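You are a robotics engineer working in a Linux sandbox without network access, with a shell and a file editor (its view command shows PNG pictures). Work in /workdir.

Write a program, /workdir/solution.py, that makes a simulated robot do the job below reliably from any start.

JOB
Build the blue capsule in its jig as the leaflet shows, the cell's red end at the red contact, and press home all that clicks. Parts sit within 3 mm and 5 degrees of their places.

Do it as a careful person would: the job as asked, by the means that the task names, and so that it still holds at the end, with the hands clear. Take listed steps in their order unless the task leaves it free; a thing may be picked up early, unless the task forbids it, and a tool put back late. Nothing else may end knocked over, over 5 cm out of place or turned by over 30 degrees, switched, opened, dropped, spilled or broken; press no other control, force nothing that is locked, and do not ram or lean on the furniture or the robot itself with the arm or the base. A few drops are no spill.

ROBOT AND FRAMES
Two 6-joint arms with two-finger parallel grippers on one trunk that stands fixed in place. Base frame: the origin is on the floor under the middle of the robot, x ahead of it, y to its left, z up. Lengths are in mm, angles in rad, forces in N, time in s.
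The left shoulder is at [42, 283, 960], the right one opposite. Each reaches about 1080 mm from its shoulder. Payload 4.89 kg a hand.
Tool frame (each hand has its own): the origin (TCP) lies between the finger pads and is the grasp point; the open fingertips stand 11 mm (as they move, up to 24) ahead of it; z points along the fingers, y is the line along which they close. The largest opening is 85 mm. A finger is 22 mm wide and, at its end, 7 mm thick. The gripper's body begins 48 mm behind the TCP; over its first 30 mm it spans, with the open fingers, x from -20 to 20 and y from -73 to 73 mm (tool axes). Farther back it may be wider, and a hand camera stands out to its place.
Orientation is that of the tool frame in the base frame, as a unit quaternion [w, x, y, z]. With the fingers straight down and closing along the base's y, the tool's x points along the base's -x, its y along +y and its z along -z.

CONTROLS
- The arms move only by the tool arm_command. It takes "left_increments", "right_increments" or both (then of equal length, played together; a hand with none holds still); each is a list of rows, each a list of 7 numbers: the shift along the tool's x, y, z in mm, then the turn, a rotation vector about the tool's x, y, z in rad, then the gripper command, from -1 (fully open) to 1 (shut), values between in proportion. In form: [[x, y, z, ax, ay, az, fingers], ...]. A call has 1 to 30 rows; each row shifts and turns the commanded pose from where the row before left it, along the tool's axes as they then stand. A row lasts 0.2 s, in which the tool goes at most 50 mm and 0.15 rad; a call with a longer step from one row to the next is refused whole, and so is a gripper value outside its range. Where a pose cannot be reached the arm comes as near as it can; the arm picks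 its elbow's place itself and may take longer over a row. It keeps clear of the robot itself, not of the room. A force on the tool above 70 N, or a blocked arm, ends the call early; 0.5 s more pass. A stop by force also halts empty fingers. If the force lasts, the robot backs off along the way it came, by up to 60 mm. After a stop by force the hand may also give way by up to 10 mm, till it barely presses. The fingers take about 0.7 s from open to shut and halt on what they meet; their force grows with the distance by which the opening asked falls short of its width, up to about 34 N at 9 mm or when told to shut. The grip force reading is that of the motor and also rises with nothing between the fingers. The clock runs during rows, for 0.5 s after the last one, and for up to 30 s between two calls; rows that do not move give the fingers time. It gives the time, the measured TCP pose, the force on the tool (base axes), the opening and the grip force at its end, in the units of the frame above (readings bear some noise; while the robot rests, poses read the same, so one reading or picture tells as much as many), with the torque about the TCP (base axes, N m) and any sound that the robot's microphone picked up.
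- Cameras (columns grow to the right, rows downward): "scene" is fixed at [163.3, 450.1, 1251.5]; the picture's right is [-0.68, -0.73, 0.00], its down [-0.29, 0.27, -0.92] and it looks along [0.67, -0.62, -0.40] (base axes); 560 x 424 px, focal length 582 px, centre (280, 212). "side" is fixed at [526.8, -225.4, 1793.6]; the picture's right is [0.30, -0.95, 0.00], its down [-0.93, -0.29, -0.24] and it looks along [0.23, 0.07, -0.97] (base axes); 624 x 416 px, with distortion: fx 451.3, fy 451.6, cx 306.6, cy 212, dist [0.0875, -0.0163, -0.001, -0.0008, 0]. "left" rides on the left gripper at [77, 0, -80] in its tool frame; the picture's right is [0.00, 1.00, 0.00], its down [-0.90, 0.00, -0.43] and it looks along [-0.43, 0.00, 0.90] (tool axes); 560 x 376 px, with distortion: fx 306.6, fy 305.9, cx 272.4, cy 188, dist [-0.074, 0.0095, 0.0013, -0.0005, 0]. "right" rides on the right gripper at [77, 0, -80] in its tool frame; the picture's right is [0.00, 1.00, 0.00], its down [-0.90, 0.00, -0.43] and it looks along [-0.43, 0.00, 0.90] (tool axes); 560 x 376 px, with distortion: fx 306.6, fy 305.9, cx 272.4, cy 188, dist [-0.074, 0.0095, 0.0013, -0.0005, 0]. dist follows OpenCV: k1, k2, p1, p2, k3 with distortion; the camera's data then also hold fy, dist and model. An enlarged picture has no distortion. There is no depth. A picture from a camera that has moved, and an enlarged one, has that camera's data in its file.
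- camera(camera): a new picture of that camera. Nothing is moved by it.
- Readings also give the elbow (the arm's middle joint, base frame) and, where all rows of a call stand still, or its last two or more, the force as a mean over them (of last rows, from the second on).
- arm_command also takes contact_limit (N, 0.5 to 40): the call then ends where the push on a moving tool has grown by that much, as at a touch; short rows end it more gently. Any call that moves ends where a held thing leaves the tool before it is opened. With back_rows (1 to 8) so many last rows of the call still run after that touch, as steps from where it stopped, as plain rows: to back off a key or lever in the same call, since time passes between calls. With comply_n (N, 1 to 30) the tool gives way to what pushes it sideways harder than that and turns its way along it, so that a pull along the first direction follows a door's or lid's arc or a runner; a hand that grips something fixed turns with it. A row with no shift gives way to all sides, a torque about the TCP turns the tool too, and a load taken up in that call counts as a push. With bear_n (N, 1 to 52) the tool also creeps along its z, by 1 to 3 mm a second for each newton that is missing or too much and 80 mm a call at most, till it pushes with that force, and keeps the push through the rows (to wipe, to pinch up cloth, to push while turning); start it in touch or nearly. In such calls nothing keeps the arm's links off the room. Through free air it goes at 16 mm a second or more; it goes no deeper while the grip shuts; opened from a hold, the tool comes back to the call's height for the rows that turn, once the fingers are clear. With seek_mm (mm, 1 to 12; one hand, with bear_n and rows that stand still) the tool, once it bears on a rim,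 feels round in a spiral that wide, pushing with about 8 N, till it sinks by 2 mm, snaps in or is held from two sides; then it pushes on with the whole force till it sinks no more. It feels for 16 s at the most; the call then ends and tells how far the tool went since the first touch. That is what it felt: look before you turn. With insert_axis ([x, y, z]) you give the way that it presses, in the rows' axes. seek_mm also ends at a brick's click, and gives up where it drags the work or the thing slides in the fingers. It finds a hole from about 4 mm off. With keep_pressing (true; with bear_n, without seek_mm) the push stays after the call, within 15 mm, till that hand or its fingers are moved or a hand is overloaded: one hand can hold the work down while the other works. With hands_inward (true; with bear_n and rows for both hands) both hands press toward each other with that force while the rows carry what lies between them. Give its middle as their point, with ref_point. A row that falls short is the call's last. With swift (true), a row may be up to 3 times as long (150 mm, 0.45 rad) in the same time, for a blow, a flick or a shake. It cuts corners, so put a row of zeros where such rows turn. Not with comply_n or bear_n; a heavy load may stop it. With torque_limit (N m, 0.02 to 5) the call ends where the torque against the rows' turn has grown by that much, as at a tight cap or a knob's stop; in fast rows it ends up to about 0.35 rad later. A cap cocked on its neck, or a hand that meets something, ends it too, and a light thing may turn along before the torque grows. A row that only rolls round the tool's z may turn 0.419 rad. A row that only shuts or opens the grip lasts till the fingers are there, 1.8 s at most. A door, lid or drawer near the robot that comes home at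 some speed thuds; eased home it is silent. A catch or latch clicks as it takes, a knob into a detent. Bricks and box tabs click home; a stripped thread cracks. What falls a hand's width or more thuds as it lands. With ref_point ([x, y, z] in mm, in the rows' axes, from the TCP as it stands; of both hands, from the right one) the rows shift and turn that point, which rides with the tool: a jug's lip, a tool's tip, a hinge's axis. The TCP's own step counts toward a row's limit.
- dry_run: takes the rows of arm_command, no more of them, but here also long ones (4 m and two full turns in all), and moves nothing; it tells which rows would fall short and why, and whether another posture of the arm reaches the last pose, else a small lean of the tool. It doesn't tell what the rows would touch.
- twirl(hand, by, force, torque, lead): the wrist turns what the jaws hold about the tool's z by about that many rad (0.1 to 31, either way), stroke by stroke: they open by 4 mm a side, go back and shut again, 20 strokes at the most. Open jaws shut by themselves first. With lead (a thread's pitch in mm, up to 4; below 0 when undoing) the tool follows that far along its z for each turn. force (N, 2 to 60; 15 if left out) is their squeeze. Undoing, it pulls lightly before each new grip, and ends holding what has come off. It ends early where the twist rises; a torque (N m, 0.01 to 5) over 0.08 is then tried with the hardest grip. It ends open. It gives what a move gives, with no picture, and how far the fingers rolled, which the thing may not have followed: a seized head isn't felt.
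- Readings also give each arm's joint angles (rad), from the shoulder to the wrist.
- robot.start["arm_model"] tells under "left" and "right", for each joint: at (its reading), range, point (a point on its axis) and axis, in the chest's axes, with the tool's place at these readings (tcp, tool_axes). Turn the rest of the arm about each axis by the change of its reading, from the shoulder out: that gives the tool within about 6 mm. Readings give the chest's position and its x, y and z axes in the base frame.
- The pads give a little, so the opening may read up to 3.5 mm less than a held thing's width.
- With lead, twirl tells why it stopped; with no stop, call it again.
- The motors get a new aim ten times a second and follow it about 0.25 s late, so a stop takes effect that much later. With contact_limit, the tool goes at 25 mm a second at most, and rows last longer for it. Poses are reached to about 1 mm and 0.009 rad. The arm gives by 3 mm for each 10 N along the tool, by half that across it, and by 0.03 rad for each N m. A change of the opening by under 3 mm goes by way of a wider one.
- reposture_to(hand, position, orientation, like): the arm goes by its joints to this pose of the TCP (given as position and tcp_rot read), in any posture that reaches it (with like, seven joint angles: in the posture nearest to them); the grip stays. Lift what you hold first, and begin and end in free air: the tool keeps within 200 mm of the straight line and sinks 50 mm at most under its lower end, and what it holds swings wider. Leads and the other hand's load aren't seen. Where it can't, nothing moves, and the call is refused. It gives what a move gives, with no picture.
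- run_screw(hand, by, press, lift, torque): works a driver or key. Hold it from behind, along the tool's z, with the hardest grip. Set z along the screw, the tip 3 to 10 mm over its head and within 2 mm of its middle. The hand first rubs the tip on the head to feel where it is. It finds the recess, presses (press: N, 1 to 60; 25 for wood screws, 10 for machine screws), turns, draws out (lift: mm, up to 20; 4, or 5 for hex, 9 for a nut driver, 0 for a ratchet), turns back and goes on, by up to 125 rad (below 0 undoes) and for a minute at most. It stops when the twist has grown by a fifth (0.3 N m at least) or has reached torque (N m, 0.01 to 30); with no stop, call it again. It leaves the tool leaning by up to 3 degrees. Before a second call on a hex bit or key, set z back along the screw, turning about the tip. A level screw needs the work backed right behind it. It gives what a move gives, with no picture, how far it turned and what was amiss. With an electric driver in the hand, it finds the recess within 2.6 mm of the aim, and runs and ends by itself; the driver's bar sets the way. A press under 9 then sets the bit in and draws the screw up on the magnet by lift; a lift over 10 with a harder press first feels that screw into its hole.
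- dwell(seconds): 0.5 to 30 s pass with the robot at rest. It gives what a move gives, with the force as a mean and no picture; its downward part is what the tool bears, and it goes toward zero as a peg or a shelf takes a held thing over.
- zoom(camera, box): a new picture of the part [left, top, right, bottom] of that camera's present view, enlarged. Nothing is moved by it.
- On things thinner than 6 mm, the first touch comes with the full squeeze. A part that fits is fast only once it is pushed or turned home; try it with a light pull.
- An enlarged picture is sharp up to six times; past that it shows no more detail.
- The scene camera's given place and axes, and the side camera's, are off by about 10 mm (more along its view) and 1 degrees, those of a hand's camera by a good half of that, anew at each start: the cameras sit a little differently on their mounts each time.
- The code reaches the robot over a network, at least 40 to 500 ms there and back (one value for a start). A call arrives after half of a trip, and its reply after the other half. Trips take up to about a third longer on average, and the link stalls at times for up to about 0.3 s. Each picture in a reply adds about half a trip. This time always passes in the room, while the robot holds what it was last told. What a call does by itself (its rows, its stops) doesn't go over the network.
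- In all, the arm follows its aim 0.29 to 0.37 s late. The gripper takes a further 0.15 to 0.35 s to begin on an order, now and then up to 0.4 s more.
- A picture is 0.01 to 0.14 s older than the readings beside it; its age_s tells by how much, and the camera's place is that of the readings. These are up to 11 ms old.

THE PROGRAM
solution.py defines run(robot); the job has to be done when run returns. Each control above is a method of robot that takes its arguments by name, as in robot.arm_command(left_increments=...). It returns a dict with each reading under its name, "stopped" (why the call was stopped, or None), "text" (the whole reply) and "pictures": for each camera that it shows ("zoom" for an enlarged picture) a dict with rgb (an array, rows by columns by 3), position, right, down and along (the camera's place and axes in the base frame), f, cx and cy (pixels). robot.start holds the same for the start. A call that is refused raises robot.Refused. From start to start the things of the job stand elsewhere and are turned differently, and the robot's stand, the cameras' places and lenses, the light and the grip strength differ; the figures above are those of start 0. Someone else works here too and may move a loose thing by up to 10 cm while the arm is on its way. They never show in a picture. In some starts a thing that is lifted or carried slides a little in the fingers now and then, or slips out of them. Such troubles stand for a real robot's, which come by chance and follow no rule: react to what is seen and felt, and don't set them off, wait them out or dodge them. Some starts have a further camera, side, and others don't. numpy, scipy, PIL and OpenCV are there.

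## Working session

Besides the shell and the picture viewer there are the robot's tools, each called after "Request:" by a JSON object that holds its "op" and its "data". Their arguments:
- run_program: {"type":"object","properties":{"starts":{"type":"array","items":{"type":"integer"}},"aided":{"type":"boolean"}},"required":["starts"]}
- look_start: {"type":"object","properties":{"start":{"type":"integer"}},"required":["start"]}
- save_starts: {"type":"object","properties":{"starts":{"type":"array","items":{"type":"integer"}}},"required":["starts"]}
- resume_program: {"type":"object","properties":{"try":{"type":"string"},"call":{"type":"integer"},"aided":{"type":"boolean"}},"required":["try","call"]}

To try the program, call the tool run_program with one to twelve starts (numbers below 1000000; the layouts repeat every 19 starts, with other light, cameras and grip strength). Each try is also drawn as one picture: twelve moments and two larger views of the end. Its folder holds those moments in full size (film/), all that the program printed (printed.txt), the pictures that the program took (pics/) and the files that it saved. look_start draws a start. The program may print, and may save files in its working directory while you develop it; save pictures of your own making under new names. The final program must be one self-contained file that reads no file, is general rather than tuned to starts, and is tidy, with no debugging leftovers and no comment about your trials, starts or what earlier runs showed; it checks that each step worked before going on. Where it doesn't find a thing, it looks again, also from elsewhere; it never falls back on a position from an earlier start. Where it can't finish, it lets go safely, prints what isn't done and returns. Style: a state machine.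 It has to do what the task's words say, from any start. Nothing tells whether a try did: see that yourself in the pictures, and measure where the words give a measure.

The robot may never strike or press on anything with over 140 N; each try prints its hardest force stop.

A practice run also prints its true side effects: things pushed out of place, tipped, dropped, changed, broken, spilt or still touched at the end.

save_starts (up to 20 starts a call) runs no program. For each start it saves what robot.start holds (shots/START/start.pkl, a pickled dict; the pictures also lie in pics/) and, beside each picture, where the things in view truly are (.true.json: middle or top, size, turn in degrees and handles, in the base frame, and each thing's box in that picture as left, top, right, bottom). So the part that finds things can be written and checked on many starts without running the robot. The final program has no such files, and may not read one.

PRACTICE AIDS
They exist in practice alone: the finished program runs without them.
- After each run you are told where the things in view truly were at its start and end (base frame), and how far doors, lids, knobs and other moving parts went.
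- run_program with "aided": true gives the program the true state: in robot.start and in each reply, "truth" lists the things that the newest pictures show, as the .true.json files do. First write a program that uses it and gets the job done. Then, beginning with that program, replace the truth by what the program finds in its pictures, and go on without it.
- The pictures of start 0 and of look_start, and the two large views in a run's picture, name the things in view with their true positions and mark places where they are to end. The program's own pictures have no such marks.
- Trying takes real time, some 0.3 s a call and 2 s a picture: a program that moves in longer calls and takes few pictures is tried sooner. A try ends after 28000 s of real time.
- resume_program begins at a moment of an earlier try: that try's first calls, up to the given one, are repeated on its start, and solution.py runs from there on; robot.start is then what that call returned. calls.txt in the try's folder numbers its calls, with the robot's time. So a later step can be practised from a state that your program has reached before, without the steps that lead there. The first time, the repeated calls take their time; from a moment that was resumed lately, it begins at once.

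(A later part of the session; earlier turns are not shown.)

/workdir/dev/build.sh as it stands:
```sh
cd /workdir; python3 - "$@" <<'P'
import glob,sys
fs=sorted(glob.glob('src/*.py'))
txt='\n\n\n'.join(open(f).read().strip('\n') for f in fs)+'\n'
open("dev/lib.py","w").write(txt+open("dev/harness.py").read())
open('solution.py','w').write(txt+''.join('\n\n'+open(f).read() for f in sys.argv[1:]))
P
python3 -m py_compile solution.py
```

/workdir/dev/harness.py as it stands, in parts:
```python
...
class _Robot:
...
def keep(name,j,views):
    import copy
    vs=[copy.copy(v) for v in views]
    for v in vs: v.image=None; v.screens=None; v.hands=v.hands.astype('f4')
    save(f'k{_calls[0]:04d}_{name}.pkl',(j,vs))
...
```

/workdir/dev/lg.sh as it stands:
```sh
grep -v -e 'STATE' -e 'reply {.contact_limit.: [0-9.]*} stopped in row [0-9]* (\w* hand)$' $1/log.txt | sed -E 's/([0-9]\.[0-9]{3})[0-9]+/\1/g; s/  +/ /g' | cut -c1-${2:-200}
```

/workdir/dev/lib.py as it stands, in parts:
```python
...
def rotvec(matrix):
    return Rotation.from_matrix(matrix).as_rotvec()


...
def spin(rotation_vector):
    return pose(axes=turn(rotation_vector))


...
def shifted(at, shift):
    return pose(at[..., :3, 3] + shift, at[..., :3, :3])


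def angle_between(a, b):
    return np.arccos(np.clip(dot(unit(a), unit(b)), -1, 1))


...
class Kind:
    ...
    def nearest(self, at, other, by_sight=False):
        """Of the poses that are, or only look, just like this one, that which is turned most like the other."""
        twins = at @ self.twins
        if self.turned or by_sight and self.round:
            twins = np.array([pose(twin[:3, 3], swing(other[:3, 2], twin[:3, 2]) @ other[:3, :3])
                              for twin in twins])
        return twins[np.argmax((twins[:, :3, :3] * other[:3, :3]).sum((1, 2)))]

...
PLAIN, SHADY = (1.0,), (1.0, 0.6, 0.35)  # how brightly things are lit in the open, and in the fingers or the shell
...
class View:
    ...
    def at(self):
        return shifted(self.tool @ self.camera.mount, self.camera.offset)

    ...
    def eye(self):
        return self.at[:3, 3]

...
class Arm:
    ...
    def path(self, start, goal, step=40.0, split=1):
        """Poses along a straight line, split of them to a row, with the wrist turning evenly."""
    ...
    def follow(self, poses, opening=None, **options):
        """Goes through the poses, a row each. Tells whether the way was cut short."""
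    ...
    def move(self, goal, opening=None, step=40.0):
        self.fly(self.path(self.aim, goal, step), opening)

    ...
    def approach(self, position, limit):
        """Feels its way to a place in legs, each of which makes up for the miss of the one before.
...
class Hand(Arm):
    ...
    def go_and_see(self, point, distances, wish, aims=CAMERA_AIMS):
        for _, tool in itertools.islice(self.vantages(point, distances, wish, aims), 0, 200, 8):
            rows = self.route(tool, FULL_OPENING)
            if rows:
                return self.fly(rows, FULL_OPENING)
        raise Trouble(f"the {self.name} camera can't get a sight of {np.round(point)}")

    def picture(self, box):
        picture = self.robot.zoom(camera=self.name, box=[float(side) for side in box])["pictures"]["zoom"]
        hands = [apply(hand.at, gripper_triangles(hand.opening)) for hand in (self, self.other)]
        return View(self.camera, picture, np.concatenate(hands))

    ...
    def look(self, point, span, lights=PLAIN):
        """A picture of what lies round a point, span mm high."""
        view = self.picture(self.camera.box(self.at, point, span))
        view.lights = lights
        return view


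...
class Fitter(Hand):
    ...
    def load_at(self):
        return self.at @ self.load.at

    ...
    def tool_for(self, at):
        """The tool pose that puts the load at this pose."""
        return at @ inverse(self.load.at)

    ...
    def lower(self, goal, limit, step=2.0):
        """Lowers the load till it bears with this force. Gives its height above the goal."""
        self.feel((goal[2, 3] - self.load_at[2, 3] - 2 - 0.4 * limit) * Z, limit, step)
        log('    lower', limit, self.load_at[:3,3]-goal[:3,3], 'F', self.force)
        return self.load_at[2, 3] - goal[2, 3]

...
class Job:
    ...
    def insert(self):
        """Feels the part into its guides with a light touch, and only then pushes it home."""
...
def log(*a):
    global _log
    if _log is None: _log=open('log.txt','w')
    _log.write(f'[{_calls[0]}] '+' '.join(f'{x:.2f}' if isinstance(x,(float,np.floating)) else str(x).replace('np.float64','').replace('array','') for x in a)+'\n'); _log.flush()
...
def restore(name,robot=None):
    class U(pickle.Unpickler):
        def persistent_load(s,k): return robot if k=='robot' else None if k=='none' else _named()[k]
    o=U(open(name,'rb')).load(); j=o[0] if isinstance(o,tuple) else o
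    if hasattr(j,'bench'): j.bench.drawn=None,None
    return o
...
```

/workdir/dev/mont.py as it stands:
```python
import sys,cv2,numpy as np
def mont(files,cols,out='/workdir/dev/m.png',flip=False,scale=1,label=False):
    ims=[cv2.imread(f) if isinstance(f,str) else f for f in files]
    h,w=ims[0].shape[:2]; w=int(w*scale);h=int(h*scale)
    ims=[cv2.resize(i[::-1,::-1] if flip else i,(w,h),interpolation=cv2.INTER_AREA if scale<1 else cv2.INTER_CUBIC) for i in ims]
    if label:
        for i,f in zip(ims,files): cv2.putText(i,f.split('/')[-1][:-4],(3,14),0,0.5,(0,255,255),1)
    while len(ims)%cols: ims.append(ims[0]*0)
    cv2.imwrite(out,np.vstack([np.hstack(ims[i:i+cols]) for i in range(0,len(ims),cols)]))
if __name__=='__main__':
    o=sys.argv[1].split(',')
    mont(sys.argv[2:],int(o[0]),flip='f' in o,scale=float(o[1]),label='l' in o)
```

```bash
cd /workdir && python3 - <<'P'
import sys; sys.path.insert(0,'dev')
from dt import *
for r in sorted(glob.glob('runs/023_*')):
  D={}
  for f in sorted(glob.glob(r+'/k*'))[:24]:
    if 'pan' in f: continue
    j,vs=restore(f); v=vs[0] if 'loc' not in f else vs[-1]
    h=[h for h in j.hands if h.camera is v.camera][0]
    D.setdefault(h.name,[]).append((h.at[:3,:3],v.tool[:3,3]+h.camera.offset-h.at[:3,3]+h.bias))
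  for n,d in D.items():
    A=np.concatenate([np.c_[R,np.eye(3)] for R,_ in d]); b=np.concatenate([e for _,e in d])
    x=np.linalg.solve(A.T@A+.01*np.eye(6),A.T@b); h=getattr(j,n)
    print(r[-3:],n,x.round(2),(A@x-b).std().round(2),'bias',h.bias.round(2),'err',h.camera.error[:3,3].round(1),np.degrees(rotvec(h.camera.error[:3,:3])).round(1))
P
```

```text
115 left [-0.17  0.01  0.18 -0.52  0.24 -0.59] 0.17 bias [-0.41  0.26 -0.52] err [2.3 2.5 0.9] [-0.3  0.5  0.4]
115 right [-0.08 -0.01  0.4   0.03 -1.07  0.01] 0.18 bias [ 0.09 -0.95 -0.32] err [ 3.7 -0.7  3.6] [-0.2 -0.1  0.2]
116 left [-0.18  0.03  0.2  -0.13 -0.37 -0.41] 0.11 bias [ 0.04 -0.12 -0.77] err [-0.  -0.1  0. ] [-0.1  0.4  0.1]
116 right [ 4.67 -0.03  2.27  0.88 -0.03 -0.27] 0.17 bias [-3.65 -0.14 -2.66] err [-0.5 12.   2.3] [ 0.2 -0.3 -0.1]
118 left [ 0.03 -0.04  0.16 -0.49  0.26 -0.38] 0.19 bias [-0.12  0.36 -0.82] err [-1.7 -0.7 -0.6] [ 0.7 -0.   0.4]
118 right [-0.05 -0.05 -0.07 -0.34 -0.97 -0.43] 0.22 bias [-0.21 -0.86 -0.31] err [ 4.3 -1.2  5. ] [-0.  -0.  -0.1]
119 right [-0.03 -0.   -0.18  0.56 -0.6  -0.37] 0.15 bias [ 0.85 -0.72 -0.25] err [-0.2  1.3  5.5] [ 0.4 -0.5  0. ]
119 left [ 0.43  0.35 -0.36 -0.25 -0.04 -1.26] 0.16 bias [-0.47  0.06 -0.48] err [-6.6 -1.6  6. ] [-0.1 -0.3 -0.3]
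120 left [-0.38  0.1   0.18 -0.32 -0.66 -0.38] 0.21 bias [-0.67 -0.28 -0.68] err [5.3 3.5 8.4] [-0.2 -0.2  0.3]
120 right [-0.05 -0.02  0.09  0.91 -0.66 -0.15] 0.15 bias [ 0.93 -0.68 -0.27] err [-4.1 -3.6 -0. ] [-1.1  0.1 -0.7]
121 left [-0.04 -0.15  0.32 -0.41  0.09 -0.17] 0.16 bias [-0.15  0.19 -0.55] err [ 4.9  0.8 17.4] [ 0.4 -0.2 -0.4]
121 right [-0.1  -0.18  0.18  0.33 -0.73  0.05] 0.19 bias [ 0.45 -0.41 -0.06] err [-0.8  0.6 -2.2] [-0.1 -0.1 -0.1]
123 left [ 0.14  0.15 -0.7   0.2   0.56 -1.39] 0.14 bias [ 0.24  0.38 -0.76] err [-2.4 -0.2 -7.1] [ 0.   0.1 -0.1]
123 right [-0.05  0.02  0.12 -1.   -0.55 -0.18] 0.16 bias [-0.72 -0.22 -0.02] err [ 3.  -1.5 -6.5] [-0.3 -0.  -0.3]
124 left [-0.12 -0.02  0.9   0.08 -0.14  0.22] 0.16 bias [ 0.15 -0.22 -0.74] err [ 0.2 -7.2  9.6] [-0.2  0.1 -0.7]
124 right [-0.2   0.1  -0.36  0.67  0.86 -0.72] 0.06 bias [ 0.76  0.76 -0.53] err [ 0.5  0.7 -4.9] [0.1 0.1 0. ]
125 left [-0.13  0.17  0.48 -0.58  0.26 -0.07] 0.26 bias [-0.36  0.18 -0.56] err [ 2.7  2.3 -1.7] [-0.4 -0.2 -0. ]
125 right [-0.05 -0.05  0.05  0.13 -0.76 -0.09] 0.18 bias [ 0.46 -0.79 -0.13] err [ 3.1  1.5 -8.9] [0.3 0.  0.4]
126 right [-0.08 -0.03 -0.18  0.86 -0.49 -0.45] 0.17 bias [ 0.93 -0.32 -0.27] err [-5.8 -0.4 -5.9] [0.5 0.2 0.2]
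126 left [-0.09  0.09 -0.1  -0.32 -0.3  -0.83] 0.17 bias [-0.27 -0.11 -0.57] err [-0.8  0.4 12.8] [0.1 0.2 0.2]
128 left [-0.09  0.16  0.32  0.48 -0.2  -0.25] 0.18 bias [ 0.55  0.08 -0.95] err [ 4.6 -3.9  3.3] [ 0.5 -0.2 -0.2]
128 right [ 0.02  0.12  0.09 -0.23  0.93 -0.26] 0.18 bias [ 0.16  1.05 -0.44] err [ 9.3  1.  -6.5] [-0.  -0.7 -0.1]
131 right [-0.1  -0.43  0.08 -0.4   0.72 -0.18] 0.04 bias [-0.92  0.49 -0.22] err [ 3.8 -3.7 -3.4] [-0.5  0.3  0.6]
```

```bash
cd /workdir && bash dev/lg.sh runs/023_start120 150 | grep -v -e hover -e anchor -e '  legs.*\[.*\[' | grep -A46 -m1 'located logger' ; echo; bash dev/lg.sh runs/023_start125 330 | tail -16
```

```text
[361] located logger board [ 790.8 -624.1 740.2] yaw 78.1 tilt 0.2 0.75 moved [-1.37 -1.28 -3.39]
[361] plan 2.67 best 2.64 right w 17.40 tilt 11.38 tip [-23.08 -0. 7.5 ] 
[368] took 18.00 17.40
[372] in hand 0.74 0.74 (([1.07, 0.02, 0.15]), (0.013))
[377] creep [ 808.13 -223.19 1.71] [ 0.5 -1. -0.2]
[378] creep [ 808.23 -223.19 0.21] [-0.1 0.2 -1. ]
[379] creep [ 808.53 -223.39 -1.89] [-0.4 -1.1 -0.7]
[380] lower 4 [-0.68 -0.1 0.11] F [0.2 0. 0.4]
[384] seated? 0.65 (([-0.27, 0.66, -0.38]), (0.011)) True
[391] located beeper module [ 820.8 -508. 739.9] yaw 158.3 tilt 0.1 0.94 moved [-0.29 0.05 -0.28]
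[391] plan 4.49 best 4.07 right w 13.94 tilt 0.07 tip [-5.8 -1.55 8.9 ] 
[398] took 13.90 13.94
[402] in hand 0.75 0.75 (([ 0.09, 0.04, -0.36]), (0.021))
[402] legs 97.50 [-1.5 -1.5 -1.5 -1.5 -1.6 -1.6 -1.6 -1.4 -1. -0.5 -0.1 -0.1 -0.2 -0.3 -0.6 -1. -1.1 -1.3 -1.5 -1.5]
[405] in hand 0.75 0.75 (([ 0.21, -0.27, -0.39]), (0.021))
[405] legs 100.50 [-0.9 -0.7 -0.6 -0.9 -1.1 -1.5 -1.6 -1.6 -1.6 -1.3 -0.8 -0.3 -0.6 -1. -1.3 -1.4 -1.5 -1.5 -1.4 -1.2]
[408] in hand 0.71 0.71 (([-0.21, -0.05, 0.14]), (0.008))
[408] legs 103.50 [-1.5 -1.5 -1.5 -1.5 -1.6 -1.6 -1.6 -1.6 -1.6 -1.4 -0.8 -0.2 -0.2 -0.9 -1.3 -1.6 -1.6 -1.6 -1.6 -1.5]
[408] legs 102.00 1.29
[413] board 0.65 (([-0.16, 0.3 , -0.01]), (0.002))
[413] in hand 0.91 0.91 (([-0.14, -0.22, 0.33]), (0.009))
[418] creep [ 810.27 -249.19 3.04] [0.3 0.8 2.5]
[419] creep [ 810.27 -249.19 3.04] [-0.5 0.5 2.9]
[420] creep [ 810.37 -249.09 2.74] [ 0.1 -0.1 2.9]
[421] creep [ 810.37 -248.99 2.34] [-0.4 -0.9 3.5]
[422] creep [ 810.17 -249.09 2.04] [0.2 0.5 3.7]
[423] creep [ 810.27 -249.09 1.64] [-0.5 -0.1 4.6]
[428] creep [ 811.66 -248.69 3.1 ] [-1.1 -1.1 0.4]
[429] creep [ 811.56 -248.69 2.7 ] [-1.4 -0.8 3.7]
[430] creep [ 811.56 -248.86 2.7 ] [-1.8 -0.9 3.3]
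[431] creep [ 811.6 -248.66 1.51] [-2.8 -1.1 3.9]
[432] creep [ 811.6 -248.66 1.51] [-3.5 -1.1 3.8]
[433] creep [ 811.7 -248.66 1.41] [-2.2 -1.2 4.1]
[434] creep [ 811.66 -248.67 1.3 ] [-2.5 -0.7 4.8]
[439] creep [ 810.46 -248.12 2.2 ] [ 0.3 -0.2 -0.1]
[440] creep [ 810.56 -248.12 2.2 ] [ 0.1 -0.2 2.8]
[441] creep [ 810.56 -248.12 1.8 ] [-0.6 -0.6 4.2]
[442] creep [ 810.56 -248.12 1.8 ] [-0.5 -0.3 3.8]
[443] creep [ 810.56 -248.12 1.8 ] [ 0. -0.6 3.9]
[444] creep [ 810.46 -248.12 1.5 ] [-0.7 0.4 5.3]
[449] creep [ 809.96 -249.92 3.6 ] [-0.8 -0.1 3.8]
[450] creep [ 810.43 -249.82 2.99] [ 1.5 -0.6 2.1]
[451] creep [ 810.79 -249.62 2.48] [ 2.8 -1.3 3.9]
[452] creep [ 810.89 -249.68 2.18] [ 2. -0.7 3.8]
[453] creep [ 810.89 -249.68 2.08] [ 2.1 -0.7 3.1]
[454] creep [ 810.46 -249.53 0.9 ] [ 1. -1. 1.5]
[455] creep [ 810.43 -249.48 0.79] [ 2.1 -2.2 4.9]

[515] reply {} left hand out of reach, approached as far as the arm can: row 7 (row 7: the arm would meet the other arm; short by 10.0 mm and 0.017 rad)
[515] TROUBLE the left arm fell short of its goal
[524] located rubber bung [ 941.1 -151. 739.5] yaw -57.1 tilt 0.2 0.95 moved [ 0.49 0.67 -1.27]
[524] plan 2.82 best 4.31 right w 18.94 tilt 11.29 tip [0.31 1.15 4.12] FERRY [680. -0. 740.] yaw -52.5 tilt 0.0
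[524] TROUBLE the right arm finds no clear way
[529] reply {} right hand out of reach, approached as far as the arm can: row 6 (row 6: the arm would meet the other arm; short by 5.0 mm and 0.07 rad)
[529] TROUBLE the right arm fell short of its goal
[537] located rubber bung [ 940.7 -150.9 739.8] yaw -54.6 tilt 0.1 0.87 moved [-0.45 0.06 0.24]
[537] plan 2.81 best 4.31 right w 18.94 tilt 11.26 tip [0.31 1.15 4.12] FERRY [680. 0. 740.] yaw -52.5 tilt 0.0
[537] TROUBLE the right arm finds no clear way
[544] reply {} right hand out of reach, approached as far as the arm can: row 4 (row 4: the arm would meet the other arm; short by 3.0 mm and 0.052 rad)
[544] TROUBLE the right arm fell short of its goal
[552] located rubber bung [ 940.8 -150.8 739.8] yaw -3.6 tilt 0.1 0.92 moved [0.15 0.14 0.05]
[552] plan 2.82 best 4.31 right w 18.94 tilt 11.17 tip [1.15 0.31 4.12] FERRY [680. -0. 740.] yaw 7.5 tilt 0.0
[552] TROUBLE the right arm finds no clear way
[552] END 11 420988
```

```bash
cd /workdir && bash dev/lg.sh runs/023_start120 150 | grep -v -e hover -e anchor -e stock | awk -F'[][]' '$2>455' | head -70; python3 dev/mont.py 1,0.9 runs/023_start120/v0408_legs.jpg runs/023_start120/v0413_hand.jpg; bash dev/lg.sh runs/023_start125 230 | grep -B8 -m1 'TROUBLE'
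```

```text
[460] creep [ 810.64 -250.23 1.83] [ 0.5 -0.5 0.6]
[461] creep [ 810.74 -250.33 1.53] [-0.4 0.4 2.5]
[462] creep [ 810.64 -250.33 0.83] [-0.4 -0.5 3.6]
[463] creep [ 810.64 -250.43 0.73] [-0.2 0.2 3.4]
[464] creep [ 810.5 -250.18 0.52] [ 0.5 -0.3 4.2]
[465] creep [ 810.5 -249.98 0.52] [-0.2 -0.5 3.5]
[466] creep [ 810.38 -250.1 0.44] [0.4 0. 5.1]
[471] creep [ 811.64 -247.64 3.29] [ 1.4 -1.7 2.4]
[472] creep [ 812.17 -247.44 3.01] [-0.1 -1.8 5.2]
[477] creep [ 809.63 -248.57 3.52] [0. 0. 3.2]
[478] creep [ 809.6 -248.33 3.41] [ 0.3 -1.5 3. ]
[479] creep [ 809.7 -248.27 2.81] [-1.2 -0.8 5.2]
[484] creep [ 809.27 -250.06 2.9 ] [ 1.4 -0.9 2.3]
[485] creep [ 809.47 -250.06 2.8 ] [-0.8 0.5 3.8]
[486] creep [ 809.47 -250.06 2.7 ] [ 0.2 -0.1 3.9]
[487] creep [ 809.57 -250.06 2.7 ] [ 0.5 -0.2 3.8]
[488] creep [ 809.33 -249.83 2.49] [ 0.5 -1.6 4.8]
[493] creep [ 812.17 -249.76 2.2 ] [1. 0.6 0.1]
[494] creep [ 811.4 -250.46 0.92] [-0.7 -1.2 1.5]
[495] creep [ 811.2 -250.26 0.32] [-0.1 -0.1 2.3]
[496] creep [ 811.54 -250.23 0.03] [-2.5 -1.2 3.7]
[497] creep [ 811.54 -250.23 0.03] [-2.7 -1.5 4.2]
[498] creep [ 811.5 -250.16 0.02] [-1.5 -0.2 3.6]
[499] creep [ 811.57 -250.23 0.01] [-1.8 0.2 4.2]
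[500] creep [ 811.57 -250.23 -0.09] [-1.7 -0.2 5.3]
[501] reply {'contact_limit': 5} heard: snap / stopped in row 7 (right hand)
[501] lower 5 [ 0.63 -1.77 0.6 ] F [0.1 0.1 0.9]
[510] located radio module [937.8 44.5 740.3] yaw 31.2 tilt 1.0 0.85 moved [-0.33 -0.12 0.03]
[510] plan 3.80 best 3.01 right w 14.60 tilt 21.97 tip [ 2.71 -0. 12.49] 
[518] took 14.90 14.60
[522] board 0.22 (([ 0.5 , 0.02, -0. ]), (0.001))
[522] TROUBLE the logger board is not seen on its pegs
[527] lower 3 [-0.32 0.33 0.29] F [ 0.6 -0.2 -0.1]
[535] located logger board [ 811.3 -223.9 777.6] yaw -93.9 tilt 9.8 0.72 moved [ 3.87 -1. 2.39]
[535] plan 2.82 best 2.63 right w 17.40 tilt 14.39 tip [-19.92 0. 8. ] 
[542] took 18.00 17.40
[546] searched 0.69 (([ 0.33, -0.19, -0.56]), (0.013))
[546] in hand 0.69 0.69 (([ 0.33, -0.19, -0.56]), (0.013))
[551] creep [ 808.51 -223.46 1.77] [ 0.1 0.9 -0.2]
[552] creep [ 808.31 -223.36 0.37] [ 0.5 0.1 -0.5]
[553] creep [ 809.21 -222.86 -0.63] [ 0.8 -0.8 -0.5]
[554] lower 4 [0.21 0.13 0.47] F [-0.5 0.8 0. ]
[558] seated? 0.58 (([ 0.22, 0.73, -0.06]), (0.013)) True
[605] located beeper module [ 683.7 -443.4 755.4] yaw 89.7 tilt 90.2 0.50 moved [-2.13 -1.74 -6.34]
[708] located beeper module [850.3 64.5 751.1] yaw -32.4 tilt 71.3 0.62 moved [ 0.76 3.5 -12.06]
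[708] TROUBLE there is no way to take the beeper module
[822] END 6 496084
[503] in hand 0.73 0.73 (([-0.09, 0.06, -0.58]), (0.021))
[508] creep [ 808.18 -120.21 1.35] [ 0.3 -0.3 -0.3]
[509] creep [ 807.75 -120.02 0.75] [ 2.3 -0.7 0.7]
[510] creep [ 807.58 -120.31 -0.75] [ 1.4 -0.6 1.9]
[511] lower 6 [0.27 0.02 4.85] F [ 0. 0.3 -0.7]
[512] reply {'contact_limit': 15.0} heard: snap / stopped in row 11 (right hand)
[512] lower 15.00 [ 0.48 -0.16 0.45] F [-0.9 0.3 1.1]
[515] reply {} left hand out of reach, approached as far as the arm can: row 7 (row 7: the arm would meet the other arm; short by 10.0 mm and 0.017 rad)
[515] TROUBLE the left arm fell short of its goal
```

View /workdir/dev/m.png

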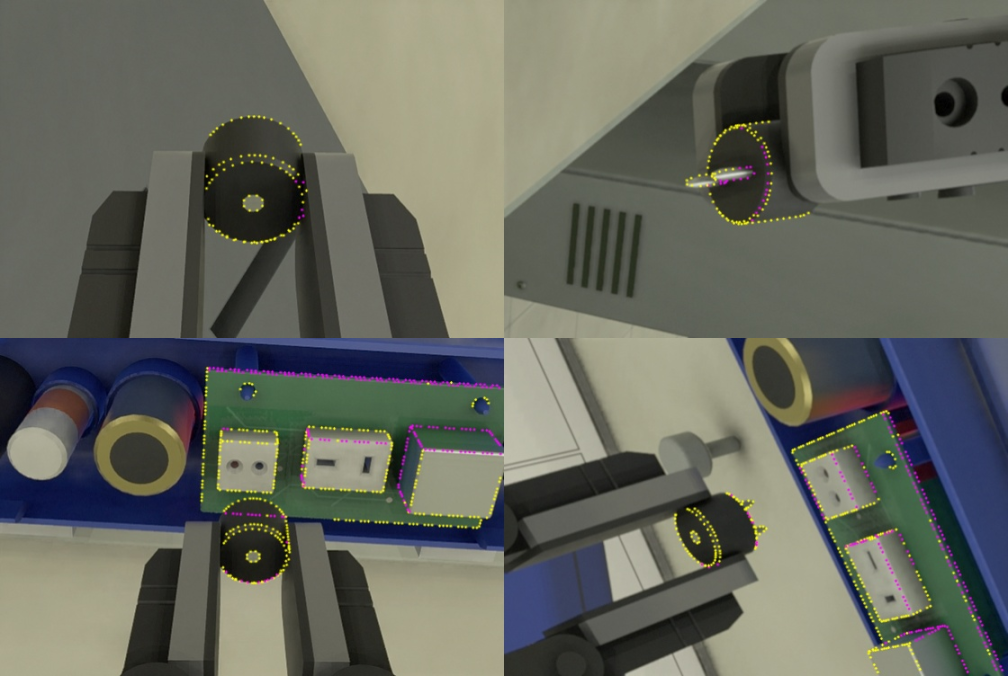

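```bash
cd /workdir && cat > dev/ins.py <<'P'
# compact insertion logs: ins.py RUNGLOB kindword
import sys,glob,re
for r in sorted(glob.glob('/workdir/runs/'+sys.argv[1])):
    kind='';out='';last=None
    for l in open(r+'/log.txt'):
        n=[float(x) for x in re.findall(r'-?\d+\.?\d*',l)]
        if ' located ' in l:
            if out: print(r.split('start')[-1],kind[:9],out)
            kind=l.split('located ')[1].split(' [')[0]; out='';last=None
        elif any(w in kind for w in sys.argv[2:]):
            if ' creep ' in l:
                if last is None or n[0]-last>1: out+=' |(%.1f,%.1f)'%(n[1],n[2])
                out+=' %.1f/%.0f'%(n[3],n[6]); last=n[0]
            elif ' lower ' in l and not ' lower 3 ' in l: out+=' L%.0f(%.1f,%.1f,%.1f)F%.0f'%(n[1],n[2],n[3],n[4],n[7])
            elif 'snap' in l: out+=' SNAP'
            elif 'TROUBLE' in l: out+=' T:'+l.split('TROUBLE')[1].strip()[:50]
            elif 'seated?' in l: out+=' seen %.2f z%.1f'%(n[1],n[4])
            elif ' press ' in l: out+=' PRESS%.1f'%n[2]
    if out: print(r.split('start')[-1],kind[:9],out)
P
python3 dev/ins.py '023_*' beeper radio | cut -c1-260
```

```text
115 beeper mo  |(809.4,-99.1) 1.7/2 1.4/2 0.8/3 0.5/4 0.5/4 -0.1/4 SNAP L5(-0.5,0.1,0.1)F1
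115 radio mod  |(807.5,-74.9) 2.5/1 1.3/3 1.3/2 0.8/4 0.7/4 |(809.4,-74.6) 3.2/4 3.1/3 3.0/3 2.9/3 1.8/3 -0.0/1 L5(0.3,-0.3,3.6)F1 SNAP L11(0.6,-0.2,0.8)F0
118 beeper mo  |(809.4,-148.3) 1.8/2 1.6/3 1.1/4 1.1/4 |(809.6,-148.4) 2.0/2 1.4/3 1.1/4 1.1/3 1.1/4 0.6/4 0.6/3 0.6/4 |(809.0,-148.3) 1.4/1 1.4/3 1.5/2 1.4/4 1.2/6 |(808.0,-148.6) 1.8/1 1.7/2 1.6/5 |(809.4,-150.3) 2.5/0 1.6/2 0.9/3 0.7/5 |(809.6,-147.7) 2.6/-
118 radio mod  |(807.4,-124.6) 2.7/0 1.3/0 0.4/3 0.1/4 0.0/5 |(807.9,-125.0) 1.6/0 0.8/3 0.8/3 0.4/4 0.3/4 -0.1/3 SNAP L5(0.9,0.3,0.2)F0
119 beeper mo  |(911.5,-199.8) 1.9/1 1.5/3 1.5/2 -0.0/4 SNAP L5(0.1,-0.7,0.4)F2
119 radio mod  |(909.3,-175.0) 1.7/1 0.7/3 0.3/3 0.3/4 |(910.1,-175.2) 2.2/1 2.0/3 1.7/1 0.5/2 0.3/5 |(909.5,-174.5) 2.1/1 0.7/1 0.4/4 |(908.4,-175.5) 2.7/2 2.2/1 0.4/1 0.2/4 -0.5/4 SNAP L5(-0.8,-0.3,0.1)F1
120 beeper mo  |(810.3,-249.2) 3.0/2 3.0/3 2.7/3 2.3/4 2.0/4 1.6/5 |(811.7,-248.7) 3.1/0 2.7/4 2.7/3 1.5/4 1.5/4 1.4/4 1.3/5 |(810.5,-248.1) 2.2/-0 2.2/3 1.8/4 1.8/4 1.8/4 1.5/5 |(810.0,-249.9) 3.6/4 3.0/2 2.5/4 2.2/4 2.1/3 0.9/2 0.8/5 |(810.6,-250.2) 1.8/1 1.
120 radio mod  T:the logger board is not seen on its pegs
120 beeper mo  T:there is no way to take the beeper module
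121 beeper mo  |(810.3,-98.1) 2.4/2 1.9/3 1.9/3 1.4/4 1.4/4 |(811.2,-98.4) 3.1/2 1.1/0 1.0/3 1.0/4 0.4/4 0.3/4 -0.1/6 SNAP L5(0.6,-0.4,0.6)F-0
121 radio mod  |(809.0,-75.2) 2.3/1 1.8/2 0.7/3 0.7/3 0.4/4 0.2/4 -0.7/5 SNAP L5(-0.1,-0.4,0.2)F2
123 beeper mo  |(809.0,-98.5) 1.9/2 1.6/3 1.1/4 1.1/4 1.1/3 0.9/5 |(809.6,-98.4) 2.1/1 1.9/2 1.2/3 1.1/4 |(809.8,-98.1) 2.9/-0 1.7/2 1.3/3 1.3/4 1.3/4 1.3/4 0.7/5 |(808.9,-98.6) 1.4/1 1.4/3 1.4/2 1.1/4 1.1/4 |(810.0,-99.2) 2.2/1 1.9/2 1.4/4 1.2/4 1.1/4 0.1/4 0
123 radio mod  |(807.7,-75.6) 2.1/1 0.9/2 0.9/2 0.4/4 |(808.3,-75.0) 2.1/-0 1.2/-0 0.7/4 0.6/4 0.4/4 -0.4/5 SNAP L5(0.3,0.3,0.2)F1
125 beeper mo  |(809.7,-48.7) 2.7/1 1.8/2 1.3/2 0.6/4 0.4/4 |(811.4,-48.8) 2.9/2 2.7/4 2.6/4 2.3/5 |(809.8,-47.5) 2.3/-0 1.1/2 1.0/4 1.0/5 |(809.2,-48.9) 3.0/2 2.5/2 2.5/2 1.6/4 -0.5/2 SNAP L5(-1.4,-0.5,2.0)F-0 L8(-0.8,-1.0,0.1)F5
125 radio mod  |(807.4,-25.7) 2.0/1 1.5/2 0.9/4 0.9/4 -0.1/4 SNAP L5(-0.1,-0.3,0.7)F0
126 beeper mo  |(860.8,-148.7) 3.1/1 1.6/2 1.6/2 1.3/4 1.1/5 |(861.7,-149.2) 2.8/0 1.7/3 1.0/3 0.4/3 0.1/4 -0.8/6 SNAP L5(0.7,0.3,0.4)F1
126 radio mod  T:the left arm was stopped: stopped in row 21 (left 
126 radio mod  |(858.6,-125.3) 2.2/1 0.9/2 0.4/3 0.1/4 0.1/4 0.1/5 |(860.0,-124.8) 1.9/1 1.6/2 -0.0/1 SNAP L5(0.1,0.0,1.8)F-1 L11(0.1,0.2,0.1)F1
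128 beeper mo  |(810.0,-97.3) 1.6/2 1.4/2 1.3/3 0.9/4 0.6/4 0.5/4 |(810.5,-97.5) 2.0/1 1.2/3 1.1/2 0.7/4 0.6/5 |(810.0,-96.3) 1.5/1 1.4/3 1.0/4 0.8/4 |(809.3,-97.3) 2.0/-0 1.5/2 1.0/4 0.9/3 0.7/3 0.7/4 0.2/5 |(810.2,-98.3) 2.2/2 1.0/-0 0.6/3 0.5/4 -0.3/4 SNAP 
128 radio mod  T:the radio module is no longer where it was
128 radio mod  |(808.5,-74.6) 1.9/0 0.8/3 0.7/3 0.7/3 0.3/4 0.1/4 -0.0/5 SNAP L5(0.3,-0.1,0.2)F2
```

```bash
cd /workdir && grep -n STATE runs/023_start120/log.txt | awk -F'[][]' '$2>405 && $2<420'; cat > dev/x4.py <<'P'
def run(robot):
    r=_Robot(robot); _calls[0]=414
    j,s=restore('/workdir/runs/023_start120/s0414.pkl',r)
    hand,step=j.hand,j.step
    goal=step.kind.nearest(j.seat,hand.load_at); p=goal[:3,3]+6*Z
    log(s,goal[:3,3])
    hand.other.go_and_see(p,[170,210,260],lambda tools,sights: 6*np.abs(angle_between(sights,Z)-1.3)+3*np.abs(sights@hand.at[:3,1]))
    k=0
    for n,nudge in enumerate(np.array([[0,0,0],[0,-1.,0],[1,-1,0],[-1,-1,0]])):
        hand.move(hand.tool_for(shifted(goal,nudge+14*Z)),step=3)
        hand.approach(hand.tool_for(goal)[:3,3]+nudge+8.5*Z,4)
        out=''
        for i in range(14):
            if i==0 or hand.force[2]>5.5 or i==5:
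                v=hand.other.look(p,50,SHADY); cv2.imwrite(f'e{n}_{i:02d}.png',v.picture['rgb'][...,::-1]); keep('e',j,[v])
            d=hand.load_at[:3,3]-goal[:3,3]
            out+=' (%.1f %.1f) %.1f/%.1f'%(*d,hand.force[2])
            if hand.force[2]>5.5 or d[2]<3.8: break
            hand.follow([shifted(hand.aim,-.6*Z)]*5)
        log(nudge,out)
        hand.move(shifted(hand.aim,8*Z),step=2)
P
bash dev/build.sh dev/harness.py dev/x4.py
```

```text
195:[408] STATE carry 6 cpu 48 clock 651.00
196:[411] STATE align 6 cpu 48 clock 662.90
201:[414] STATE insert 6 cpu 48 clock 664.70
```

Request:
{"op": "resume_program", "data": {"try": "023_start120", "call": 414}}

```text
start 120: the program ran to its end; ended at 768 s after 73 calls; force stops 0; side effects: logger beeper is still touched; picture: runs/024_start120/film.png
truly, at the start (base frame, mm): rubber buffer middle [632.0, -217.0, 758.0], turned 55.0 degrees; rubber buffer middle [680.0, 11.0, 752.0], turned -88.0 degrees; brass sensor middle [647.0, -85.0, 757.0], turned -48.0 degrees; drying cartridge middle [927.0, -143.0, 758.0], turned 50.0 degrees; logger board middle [790.0, -623.0, 747.0], turned 78.0 degrees; green cell middle [857.0, 152.0, 749.0], turned 83.0 degrees; radio module middle [937.0, 46.0, 748.0], turned 31.0 degrees; beeper module middle [820.0, -507.0, 748.0], turned 76.0 degrees; upper shell middle [940.0, -607.0, 753.0], turned 175.0 degrees; push pin middle [910.0, -270.0, 751.0], turned 6.0 degrees; push pin middle [682.0, -610.0, 751.0], turned 45.0 degrees; rubber bung middle [725.0, -337.0, 747.0], turned 30.0 degrees; kitting block middle [738.0, -490.0, 749.0], turned -90.0 degrees; lower shell middle [808.0, -245.0, 771.0], turned -90.0 degrees; kitting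 block middle [807.0, 6.0, 749.0], turned -88.0 degrees
truly, at the end (base frame, mm): rubber buffer middle [808.0, -319.0, 769.0], turned 132.0 degrees; rubber buffer middle [808.0, -171.0, 769.0], turned 105.0 degrees; brass sensor middle [808.0, -274.0, 768.0], turned -157.0 degrees; drying cartridge middle [807.0, -297.0, 769.0], turned -55.0 degrees; logger board middle [809.0, -222.0, 789.0], turned -94.0 degrees; green cell middle [808.0, -221.0, 763.0], turned -90.0 degrees; radio module middle [937.0, 46.0, 748.0], turned 31.0 degrees; beeper module middle [809.0, -249.0, 795.0], turned 86.0 degrees; upper shell middle [940.0, -607.0, 753.0], turned 175.0 degrees; push pin middle [910.0, -270.0, 751.0], turned 6.0 degrees; push pin middle [682.0, -610.0, 751.0], turned 45.0 degrees; rubber bung middle [725.0, -337.0, 747.0], turned 30.0 degrees; lower shell middle [808.0, -245.0, 771.0], turned -90.0 degrees; capsule leaflet middle [1083.0, -252.0, 873.0], turned -100.0 degrees; kitting block middle [738.0, -490.0, 749.0], turned -90.0 degrees; kitting block middle [807.0, 6.0, 749.0], turned -88.0 degrees
```

```bash
cd /workdir && cat runs/024_start120/log.txt; ls runs/024_start120/e*; python3 dev/mont.py 3,0.7,l $(ls runs/024_start120/e*.png | head -12)
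```

```text
[414] insert [ 810.64 -248.89  777.31]
[433] [0. 0. 0.]  (-0.6 -0.1) 8.5/0.6 (-0.6 -0.1) 8.6/0.1 (-0.4 -0.1) 7.3/1.3 (-0.5 -0.1) 7.3/1.1 (-0.4 -0.2) 7.2/2.4 (-0.4 -0.1) 6.8/4.0 (-0.4 -0.1) 6.8/3.8 (0.2 0.1) 6.4/4.7 (0.2 -0.0) 5.4/4.6 (0.2 -0.0) 5.4/5.1 (0.2 -0.0) 5.4/4.9 (0.2 -0.0) 5.3/7.1
[451] [ 0. -1.  0.]  (0.3 -0.5) 8.3/-0.3 (0.2 -0.6) 7.5/0.8 (0.2 -0.6) 7.5/-0.8 (-0.2 -0.8) 7.5/2.8 (-0.2 -0.8) 7.5/2.1 (-0.2 -0.8) 6.8/3.9 (-0.2 -1.0) 6.2/3.4 (-0.2 -1.0) 6.2/3.3 (-0.7 -1.1) 5.5/3.9 (-0.7 -1.1) 5.4/4.5 (-0.6 -1.1) 5.3/6.8
[468] [ 1. -1.  0.]  (1.1 -1.2) 8.3/0.8 (1.1 -1.2) 8.3/0.3 (0.5 -0.5) 7.2/0.1 (0.5 -0.5) 7.2/0.2 (0.4 -0.6) 6.8/1.4 (0.4 -0.5) 6.8/3.3 (0.5 -0.6) 6.8/4.5 (0.5 -0.7) 6.6/4.0 (0.6 -0.6) 5.7/5.0 (0.8 -0.8) 5.5/5.6
[486] [-1. -1.  0.]  (-1.0 -0.5) 9.2/0.9 (-0.5 -1.4) 8.3/2.6 (-0.5 -1.4) 8.3/1.8 (-0.5 -1.4) 8.1/2.4 (-0.5 -1.4) 8.1/2.3 (-0.5 -1.4) 7.4/3.7 (-0.5 -1.2) 6.7/4.5 (-0.6 -0.9) 6.6/4.0 (-0.4 -0.7) 6.5/4.3 (-0.1 -0.4) 6.0/4.7 (-0.1 -0.7) 5.9/6.6
runs/024_start120/e0_00.png
runs/024_start120/e0_05.png
runs/024_start120/e0_11.png
runs/024_start120/e1_00.png
runs/024_start120/e1_05.png
runs/024_start120/e1_10.png
runs/024_start120/e2_00.png
runs/024_start120/e2_05.png
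runs/024_start120/e2_09.png
runs/024_start120/e3_00.png
runs/024_start120/e3_05.png
runs/024_start120/e3_10.png
```

View /workdir/dev/m.png

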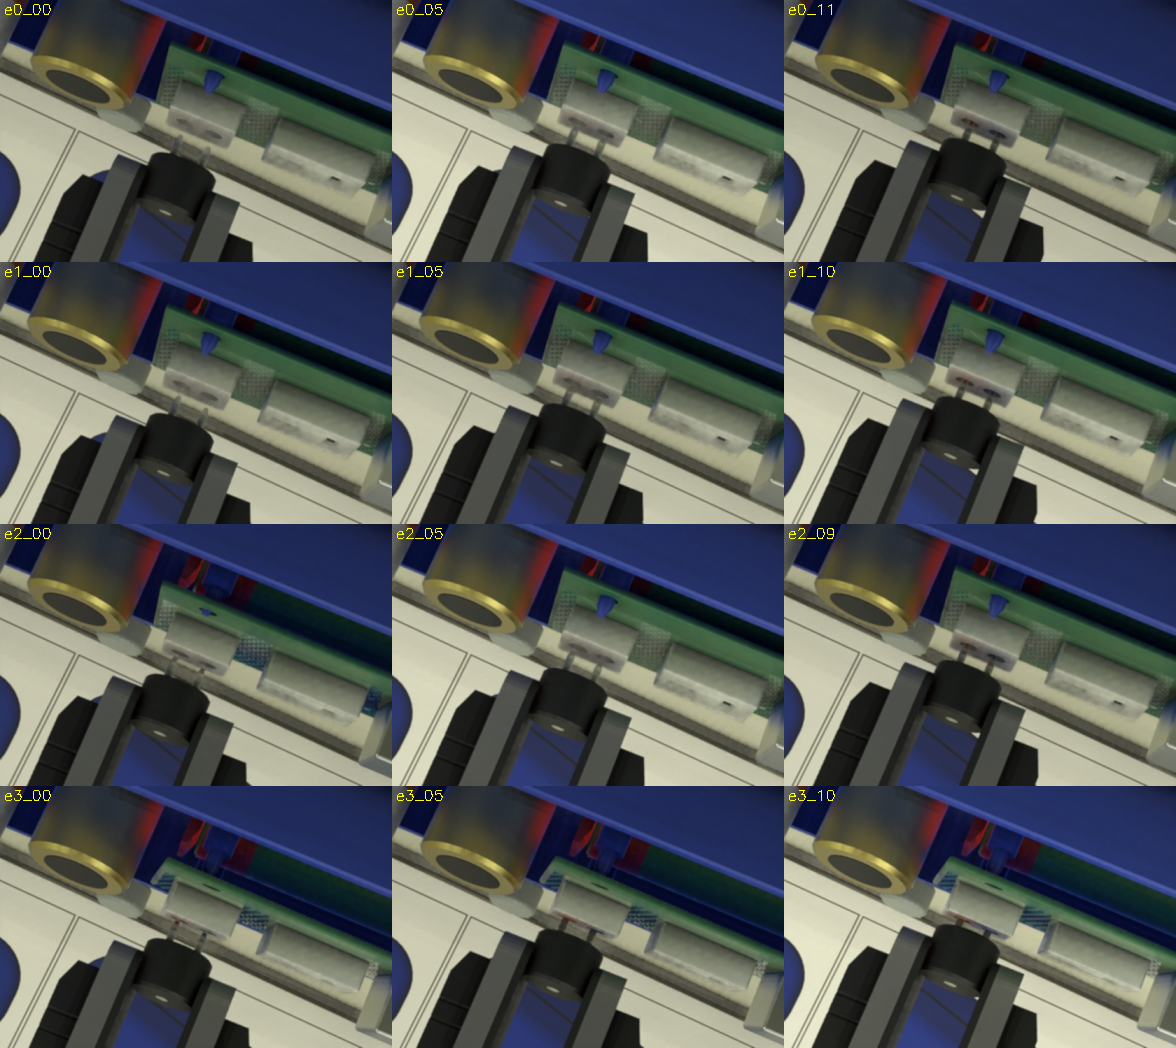

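```bash
cd /workdir && rm -rf dev/tickets; mkdir dev/tickets; cat >> dev/harness.py <<'P'
def ticket():
    import os
    for n in itertools.count():
        try: os.mkdir(f'/workdir/dev/tickets/{n}'); return n
        except FileExistsError: pass
P
chmod 777 dev/tickets
cat > dev/x4.py <<'P'
def run(robot):
    r=_Robot(robot); _calls[0]=414
    j,s=restore('/workdir/runs/023_start120/s0414.pkl',r)
    hand,step=j.hand,j.step
    goal=step.kind.nearest(j.seat,hand.load_at); p=goal[:3,3]+6*Z
    dx,dy,yaw,first=[(0,0,0,10),(2.2,0,0,3),(.5,.5,14,10),(0,2,0,10)][ticket()]
    nudge=np.array([dx,dy,0]); goal=goal@spin(np.radians(yaw)*Z); log('EXP',dx,dy,yaw,first)
    hand.move(hand.tool_for(shifted(goal,nudge+20*Z)),step=3)
    hand.approach(hand.tool_for(goal)[:3,3]+nudge+8.5*Z,4)
    h=hand.lower(goal,first,.8)
    if not hand.clicks>1:
        hand.follow([hand.aim]*3,bear_n=12,seek_mm=3,insert_axis=list(-hand.aim[2,:3]))
        log('seek',hand.load_at[:3,3]-goal[:3,3],hand.force,hand.reply['clock'])
        hand.follow([hand.aim]*3)
        log('after',hand.load_at[:3,3]-goal[:3,3],hand.force)
    v=hand.other.look(p,60,SHADY); cv2.imwrite(f'e.png',v.picture['rgb'][...,::-1])
P
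bash dev/build.sh dev/harness.py dev/x4.py
```

```text
(no output)
```

Request:
{"op": "resume_program", "data": {"try": "023_start120", "call": 414}}

```text
start 120: the program ran to its end; ended at 686 s after 8 calls; force stops 0; side effects: logger beeper is still touched; picture: runs/025_start120/film.png
truly, at the start (base frame, mm): rubber buffer middle [632.0, -217.0, 758.0], turned 55.0 degrees; rubber buffer middle [680.0, 11.0, 752.0], turned -88.0 degrees; brass sensor middle [647.0, -85.0, 757.0], turned -48.0 degrees; drying cartridge middle [927.0, -143.0, 758.0], turned 50.0 degrees; logger board middle [790.0, -623.0, 747.0], turned 78.0 degrees; green cell middle [857.0, 152.0, 749.0], turned 83.0 degrees; radio module middle [937.0, 46.0, 748.0], turned 31.0 degrees; beeper module middle [820.0, -507.0, 748.0], turned 76.0 degrees; upper shell middle [940.0, -607.0, 753.0], turned 175.0 degrees; push pin middle [910.0, -270.0, 751.0], turned 6.0 degrees; push pin middle [682.0, -610.0, 751.0], turned 45.0 degrees; rubber bung middle [725.0, -337.0, 747.0], turned 30.0 degrees; kitting block middle [738.0, -490.0, 749.0], turned -90.0 degrees; lower shell middle [808.0, -245.0, 771.0], turned -90.0 degrees; kitting block middle [807.0, 6.0, 749.0], turned -88.0 degrees
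truly, at the end (base frame, mm): rubber buffer middle [808.0, -320.0, 769.0], turned 133.0 degrees; rubber buffer middle [808.0, -171.0, 769.0], turned 105.0 degrees; brass sensor middle [807.0, -274.0, 768.0], turned -157.0 degrees; drying cartridge middle [807.0, -298.0, 769.0], turned -54.0 degrees; logger board middle [807.0, -223.0, 782.0], turned -91.0 degrees; green cell middle [808.0, -222.0, 763.0], turned -90.0 degrees; radio module middle [937.0, 46.0, 748.0], turned 31.0 degrees; beeper module middle [808.0, -249.0, 786.0], turned 87.0 degrees; upper shell middle [940.0, -607.0, 753.0], turned 175.0 degrees; push pin middle [910.0, -270.0, 751.0], turned 6.0 degrees; push pin middle [682.0, -610.0, 751.0], turned 45.0 degrees; rubber bung middle [725.0, -337.0, 747.0], turned 30.0 degrees; lower shell middle [808.0, -246.0, 771.0], turned -90.0 degrees; kitting block middle [738.0, -490.0, 749.0], turned -90.0 degrees; capsule leaflet middle [1083.0, -252.0, 873.0], turned -100.0 degrees; kitting block middle [807.0, 6.0, 749.0], turned -88.0 degrees
```

```bash
cd /workdir && cat runs/025_start120/log.txt runs/025_start120/printed.txt
```

```text
[414] EXP 0 0 0 10
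[419]    reply {'contact_limit': 10} stopped in row 13 (right hand)
[419]     lower 10 [ 0.23 -0.9   5.44] F [-0.6 -0.1  1.8]
[420]    reply {'bear_n': 12, 'seek_mm': 3, 'insert_axis': [(-0.006511016821800219), (0.003751026946966009), (0.9999717678298664)]} the right tool went since the first touch: [-2.6, -0.5, -4.5] / heard: snap / stopped in row 3 (right hand): it sank and bears again, or is held from two sides; the commanded pose is now the measured one
[420] seek [-1.78 -1.12  0.87] [0.7 0.7 0.9] 684.40
[421] after [-1.78 -1.12  1.07] [-0.6 -0.3  0.5]
```

Request:
{"op": "resume_program", "data": {"try": "023_start120", "call": 414}}

```text
start 120: the program ran to its end; ended at 680 s after 8 calls; force stops 0; side effects: logger beeper is still touched; picture: runs/026_start120/film.png
truly, at the start (base frame, mm): rubber buffer middle [632.0, -217.0, 758.0], turned 55.0 degrees; rubber buffer middle [680.0, 11.0, 752.0], turned -88.0 degrees; brass sensor middle [647.0, -85.0, 757.0], turned -48.0 degrees; drying cartridge middle [927.0, -143.0, 758.0], turned 50.0 degrees; logger board middle [790.0, -623.0, 747.0], turned 78.0 degrees; green cell middle [857.0, 152.0, 749.0], turned 83.0 degrees; radio module middle [937.0, 46.0, 748.0], turned 31.0 degrees; beeper module middle [820.0, -507.0, 748.0], turned 76.0 degrees; upper shell middle [940.0, -607.0, 753.0], turned 175.0 degrees; push pin middle [910.0, -270.0, 751.0], turned 6.0 degrees; push pin middle [682.0, -610.0, 751.0], turned 45.0 degrees; rubber bung middle [725.0, -337.0, 747.0], turned 30.0 degrees; kitting block middle [738.0, -490.0, 749.0], turned -90.0 degrees; lower shell middle [808.0, -245.0, 771.0], turned -90.0 degrees; kitting block middle [807.0, 6.0, 749.0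], turned -88.0 degrees
truly, at the end (base frame, mm): rubber buffer middle [808.0, -319.0, 769.0], turned 132.0 degrees; rubber buffer middle [808.0, -171.0, 769.0], turned 105.0 degrees; brass sensor middle [808.0, -274.0, 768.0], turned -157.0 degrees; drying cartridge middle [808.0, -297.0, 769.0], turned -55.0 degrees; logger board middle [808.0, -222.0, 783.0], turned -90.0 degrees; green cell middle [808.0, -221.0, 763.0], turned -90.0 degrees; radio module middle [937.0, 46.0, 748.0], turned 31.0 degrees; beeper module middle [811.0, -247.0, 786.0], turned 90.0 degrees; upper shell middle [940.0, -607.0, 753.0], turned 175.0 degrees; push pin middle [910.0, -270.0, 751.0], turned 6.0 degrees; push pin middle [682.0, -610.0, 751.0], turned 45.0 degrees; rubber bung middle [725.0, -337.0, 747.0], turned 30.0 degrees; lower shell middle [808.0, -245.0, 771.0], turned -90.0 degrees; capsule leaflet middle [1083.0, -252.0, 873.0], turned -100.0 degrees; kitting block middle [807.0, 6.0, 749.0], turned -88.0 degrees; kitting block middle [738.0, -490.0, 749.0], turned -90.0 degrees
```

Request:
{"op": "resume_program", "data": {"try": "023_start120", "call": 414}}

```text
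start 120: the program ran to its end; ended at 686 s after 8 calls; force stops 0; side effects: logger beeper is still touched; picture: runs/027_start120/film.png
truly, at the start (base frame, mm): rubber buffer middle [632.0, -217.0, 758.0], turned 55.0 degrees; rubber buffer middle [680.0, 11.0, 752.0], turned -88.0 degrees; brass sensor middle [647.0, -85.0, 757.0], turned -48.0 degrees; drying cartridge middle [927.0, -143.0, 758.0], turned 50.0 degrees; logger board middle [790.0, -623.0, 747.0], turned 78.0 degrees; green cell middle [857.0, 152.0, 749.0], turned 83.0 degrees; radio module middle [937.0, 46.0, 748.0], turned 31.0 degrees; beeper module middle [820.0, -507.0, 748.0], turned 76.0 degrees; upper shell middle [940.0, -607.0, 753.0], turned 175.0 degrees; push pin middle [910.0, -270.0, 751.0], turned 6.0 degrees; push pin middle [682.0, -610.0, 751.0], turned 45.0 degrees; rubber bung middle [725.0, -337.0, 747.0], turned 30.0 degrees; kitting block middle [738.0, -490.0, 749.0], turned -90.0 degrees; lower shell middle [808.0, -245.0, 771.0], turned -90.0 degrees; kitting block middle [807.0, 6.0, 749.0], turned -88.0 degrees
truly, at the end (base frame, mm): rubber buffer middle [808.0, -319.0, 769.0], turned 133.0 degrees; rubber buffer middle [808.0, -171.0, 769.0], turned 105.0 degrees; brass sensor middle [808.0, -274.0, 768.0], turned -157.0 degrees; drying cartridge middle [808.0, -297.0, 769.0], turned -54.0 degrees; logger board middle [808.0, -222.0, 782.0], turned -89.0 degrees; green cell middle [808.0, -221.0, 763.0], turned -90.0 degrees; radio module middle [937.0, 46.0, 748.0], turned 31.0 degrees; beeper module middle [809.0, -246.0, 790.0], turned 94.0 degrees; upper shell middle [940.0, -607.0, 753.0], turned 175.0 degrees;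 push pin middle [910.0, -270.0, 751.0], turned 6.0 degrees; push pin middle [682.0, -610.0, 751.0], turned 45.0 degrees; rubber bung middle [725.0, -337.0, 747.0], turned 30.0 degrees; lower shell middle [808.0, -245.0, 771.0], turned -90.0 degrees; kitting block middle [807.0, 6.0, 749.0], turned -88.0 degrees; capsule leaflet middle [1083.0, -252.0, 873.0], turned -100.0 degrees; kitting block middle [738.0, -490.0, 749.0], turned -90.0 degrees
```

Request:
{"op": "resume_program", "data": {"try": "023_start120", "call": 414}}

```text
start 120: the program ran to its end; ended at 683 s after 8 calls; force stops 0; side effects: logger beeper is still touched; picture: runs/028_start120/film.png
truly, at the start (base frame, mm): rubber buffer middle [632.0, -217.0, 758.0], turned 55.0 degrees; rubber buffer middle [680.0, 11.0, 752.0], turned -88.0 degrees; brass sensor middle [647.0, -85.0, 757.0], turned -48.0 degrees; drying cartridge middle [927.0, -143.0, 758.0], turned 50.0 degrees; logger board middle [790.0, -623.0, 747.0], turned 78.0 degrees; green cell middle [857.0, 152.0, 749.0], turned 83.0 degrees; radio module middle [937.0, 46.0, 748.0], turned 31.0 degrees; beeper module middle [820.0, -507.0, 748.0], turned 76.0 degrees; upper shell middle [940.0, -607.0, 753.0], turned 175.0 degrees; push pin middle [910.0, -270.0, 751.0], turned 6.0 degrees; push pin middle [682.0, -610.0, 751.0], turned 45.0 degrees; rubber bung middle [725.0, -337.0, 747.0], turned 30.0 degrees; kitting block middle [738.0, -490.0, 749.0], turned -90.0 degrees; lower shell middle [808.0, -245.0, 771.0], turned -90.0 degrees; kitting block middle [807.0, 6.0, 749.0], turned -88.0 degrees
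truly, at the end (base frame, mm): rubber buffer middle [807.0, -319.0, 769.0], turned 132.0 degrees; rubber buffer middle [807.0, -171.0, 769.0], turned 105.0 degrees; brass sensor middle [807.0, -274.0, 768.0], turned -157.0 degrees; drying cartridge middle [807.0, -297.0, 769.0], turned -55.0 degrees; logger board middle [808.0, -222.0, 782.0], turned -90.0 degrees; green cell middle [808.0, -221.0, 763.0], turned -90.0 degrees; radio module middle [937.0, 46.0, 748.0], turned 31.0 degrees; beeper module middle [809.0, -248.0, 786.0], turned 89.0 degrees; upper shell middle [940.0, -607.0, 753.0], turned 175.0 degrees; push pin middle [910.0, -270.0, 751.0], turned 6.0 degrees; push pin middle [682.0, -610.0, 751.0], turned 45.0 degrees; rubber bung middle [725.0, -337.0, 747.0], turned 30.0 degrees; lower shell middle [808.0, -245.0, 771.0], turned -90.0 degrees; capsule leaflet middle [1083.0, -252.0, 873.0], turned -100.0 degrees; kitting block middle [807.0, 6.0, 749.0], turned -88.0 degrees; kitting block middle [738.0, -490.0, 749.0], turned -90.0 degrees
```

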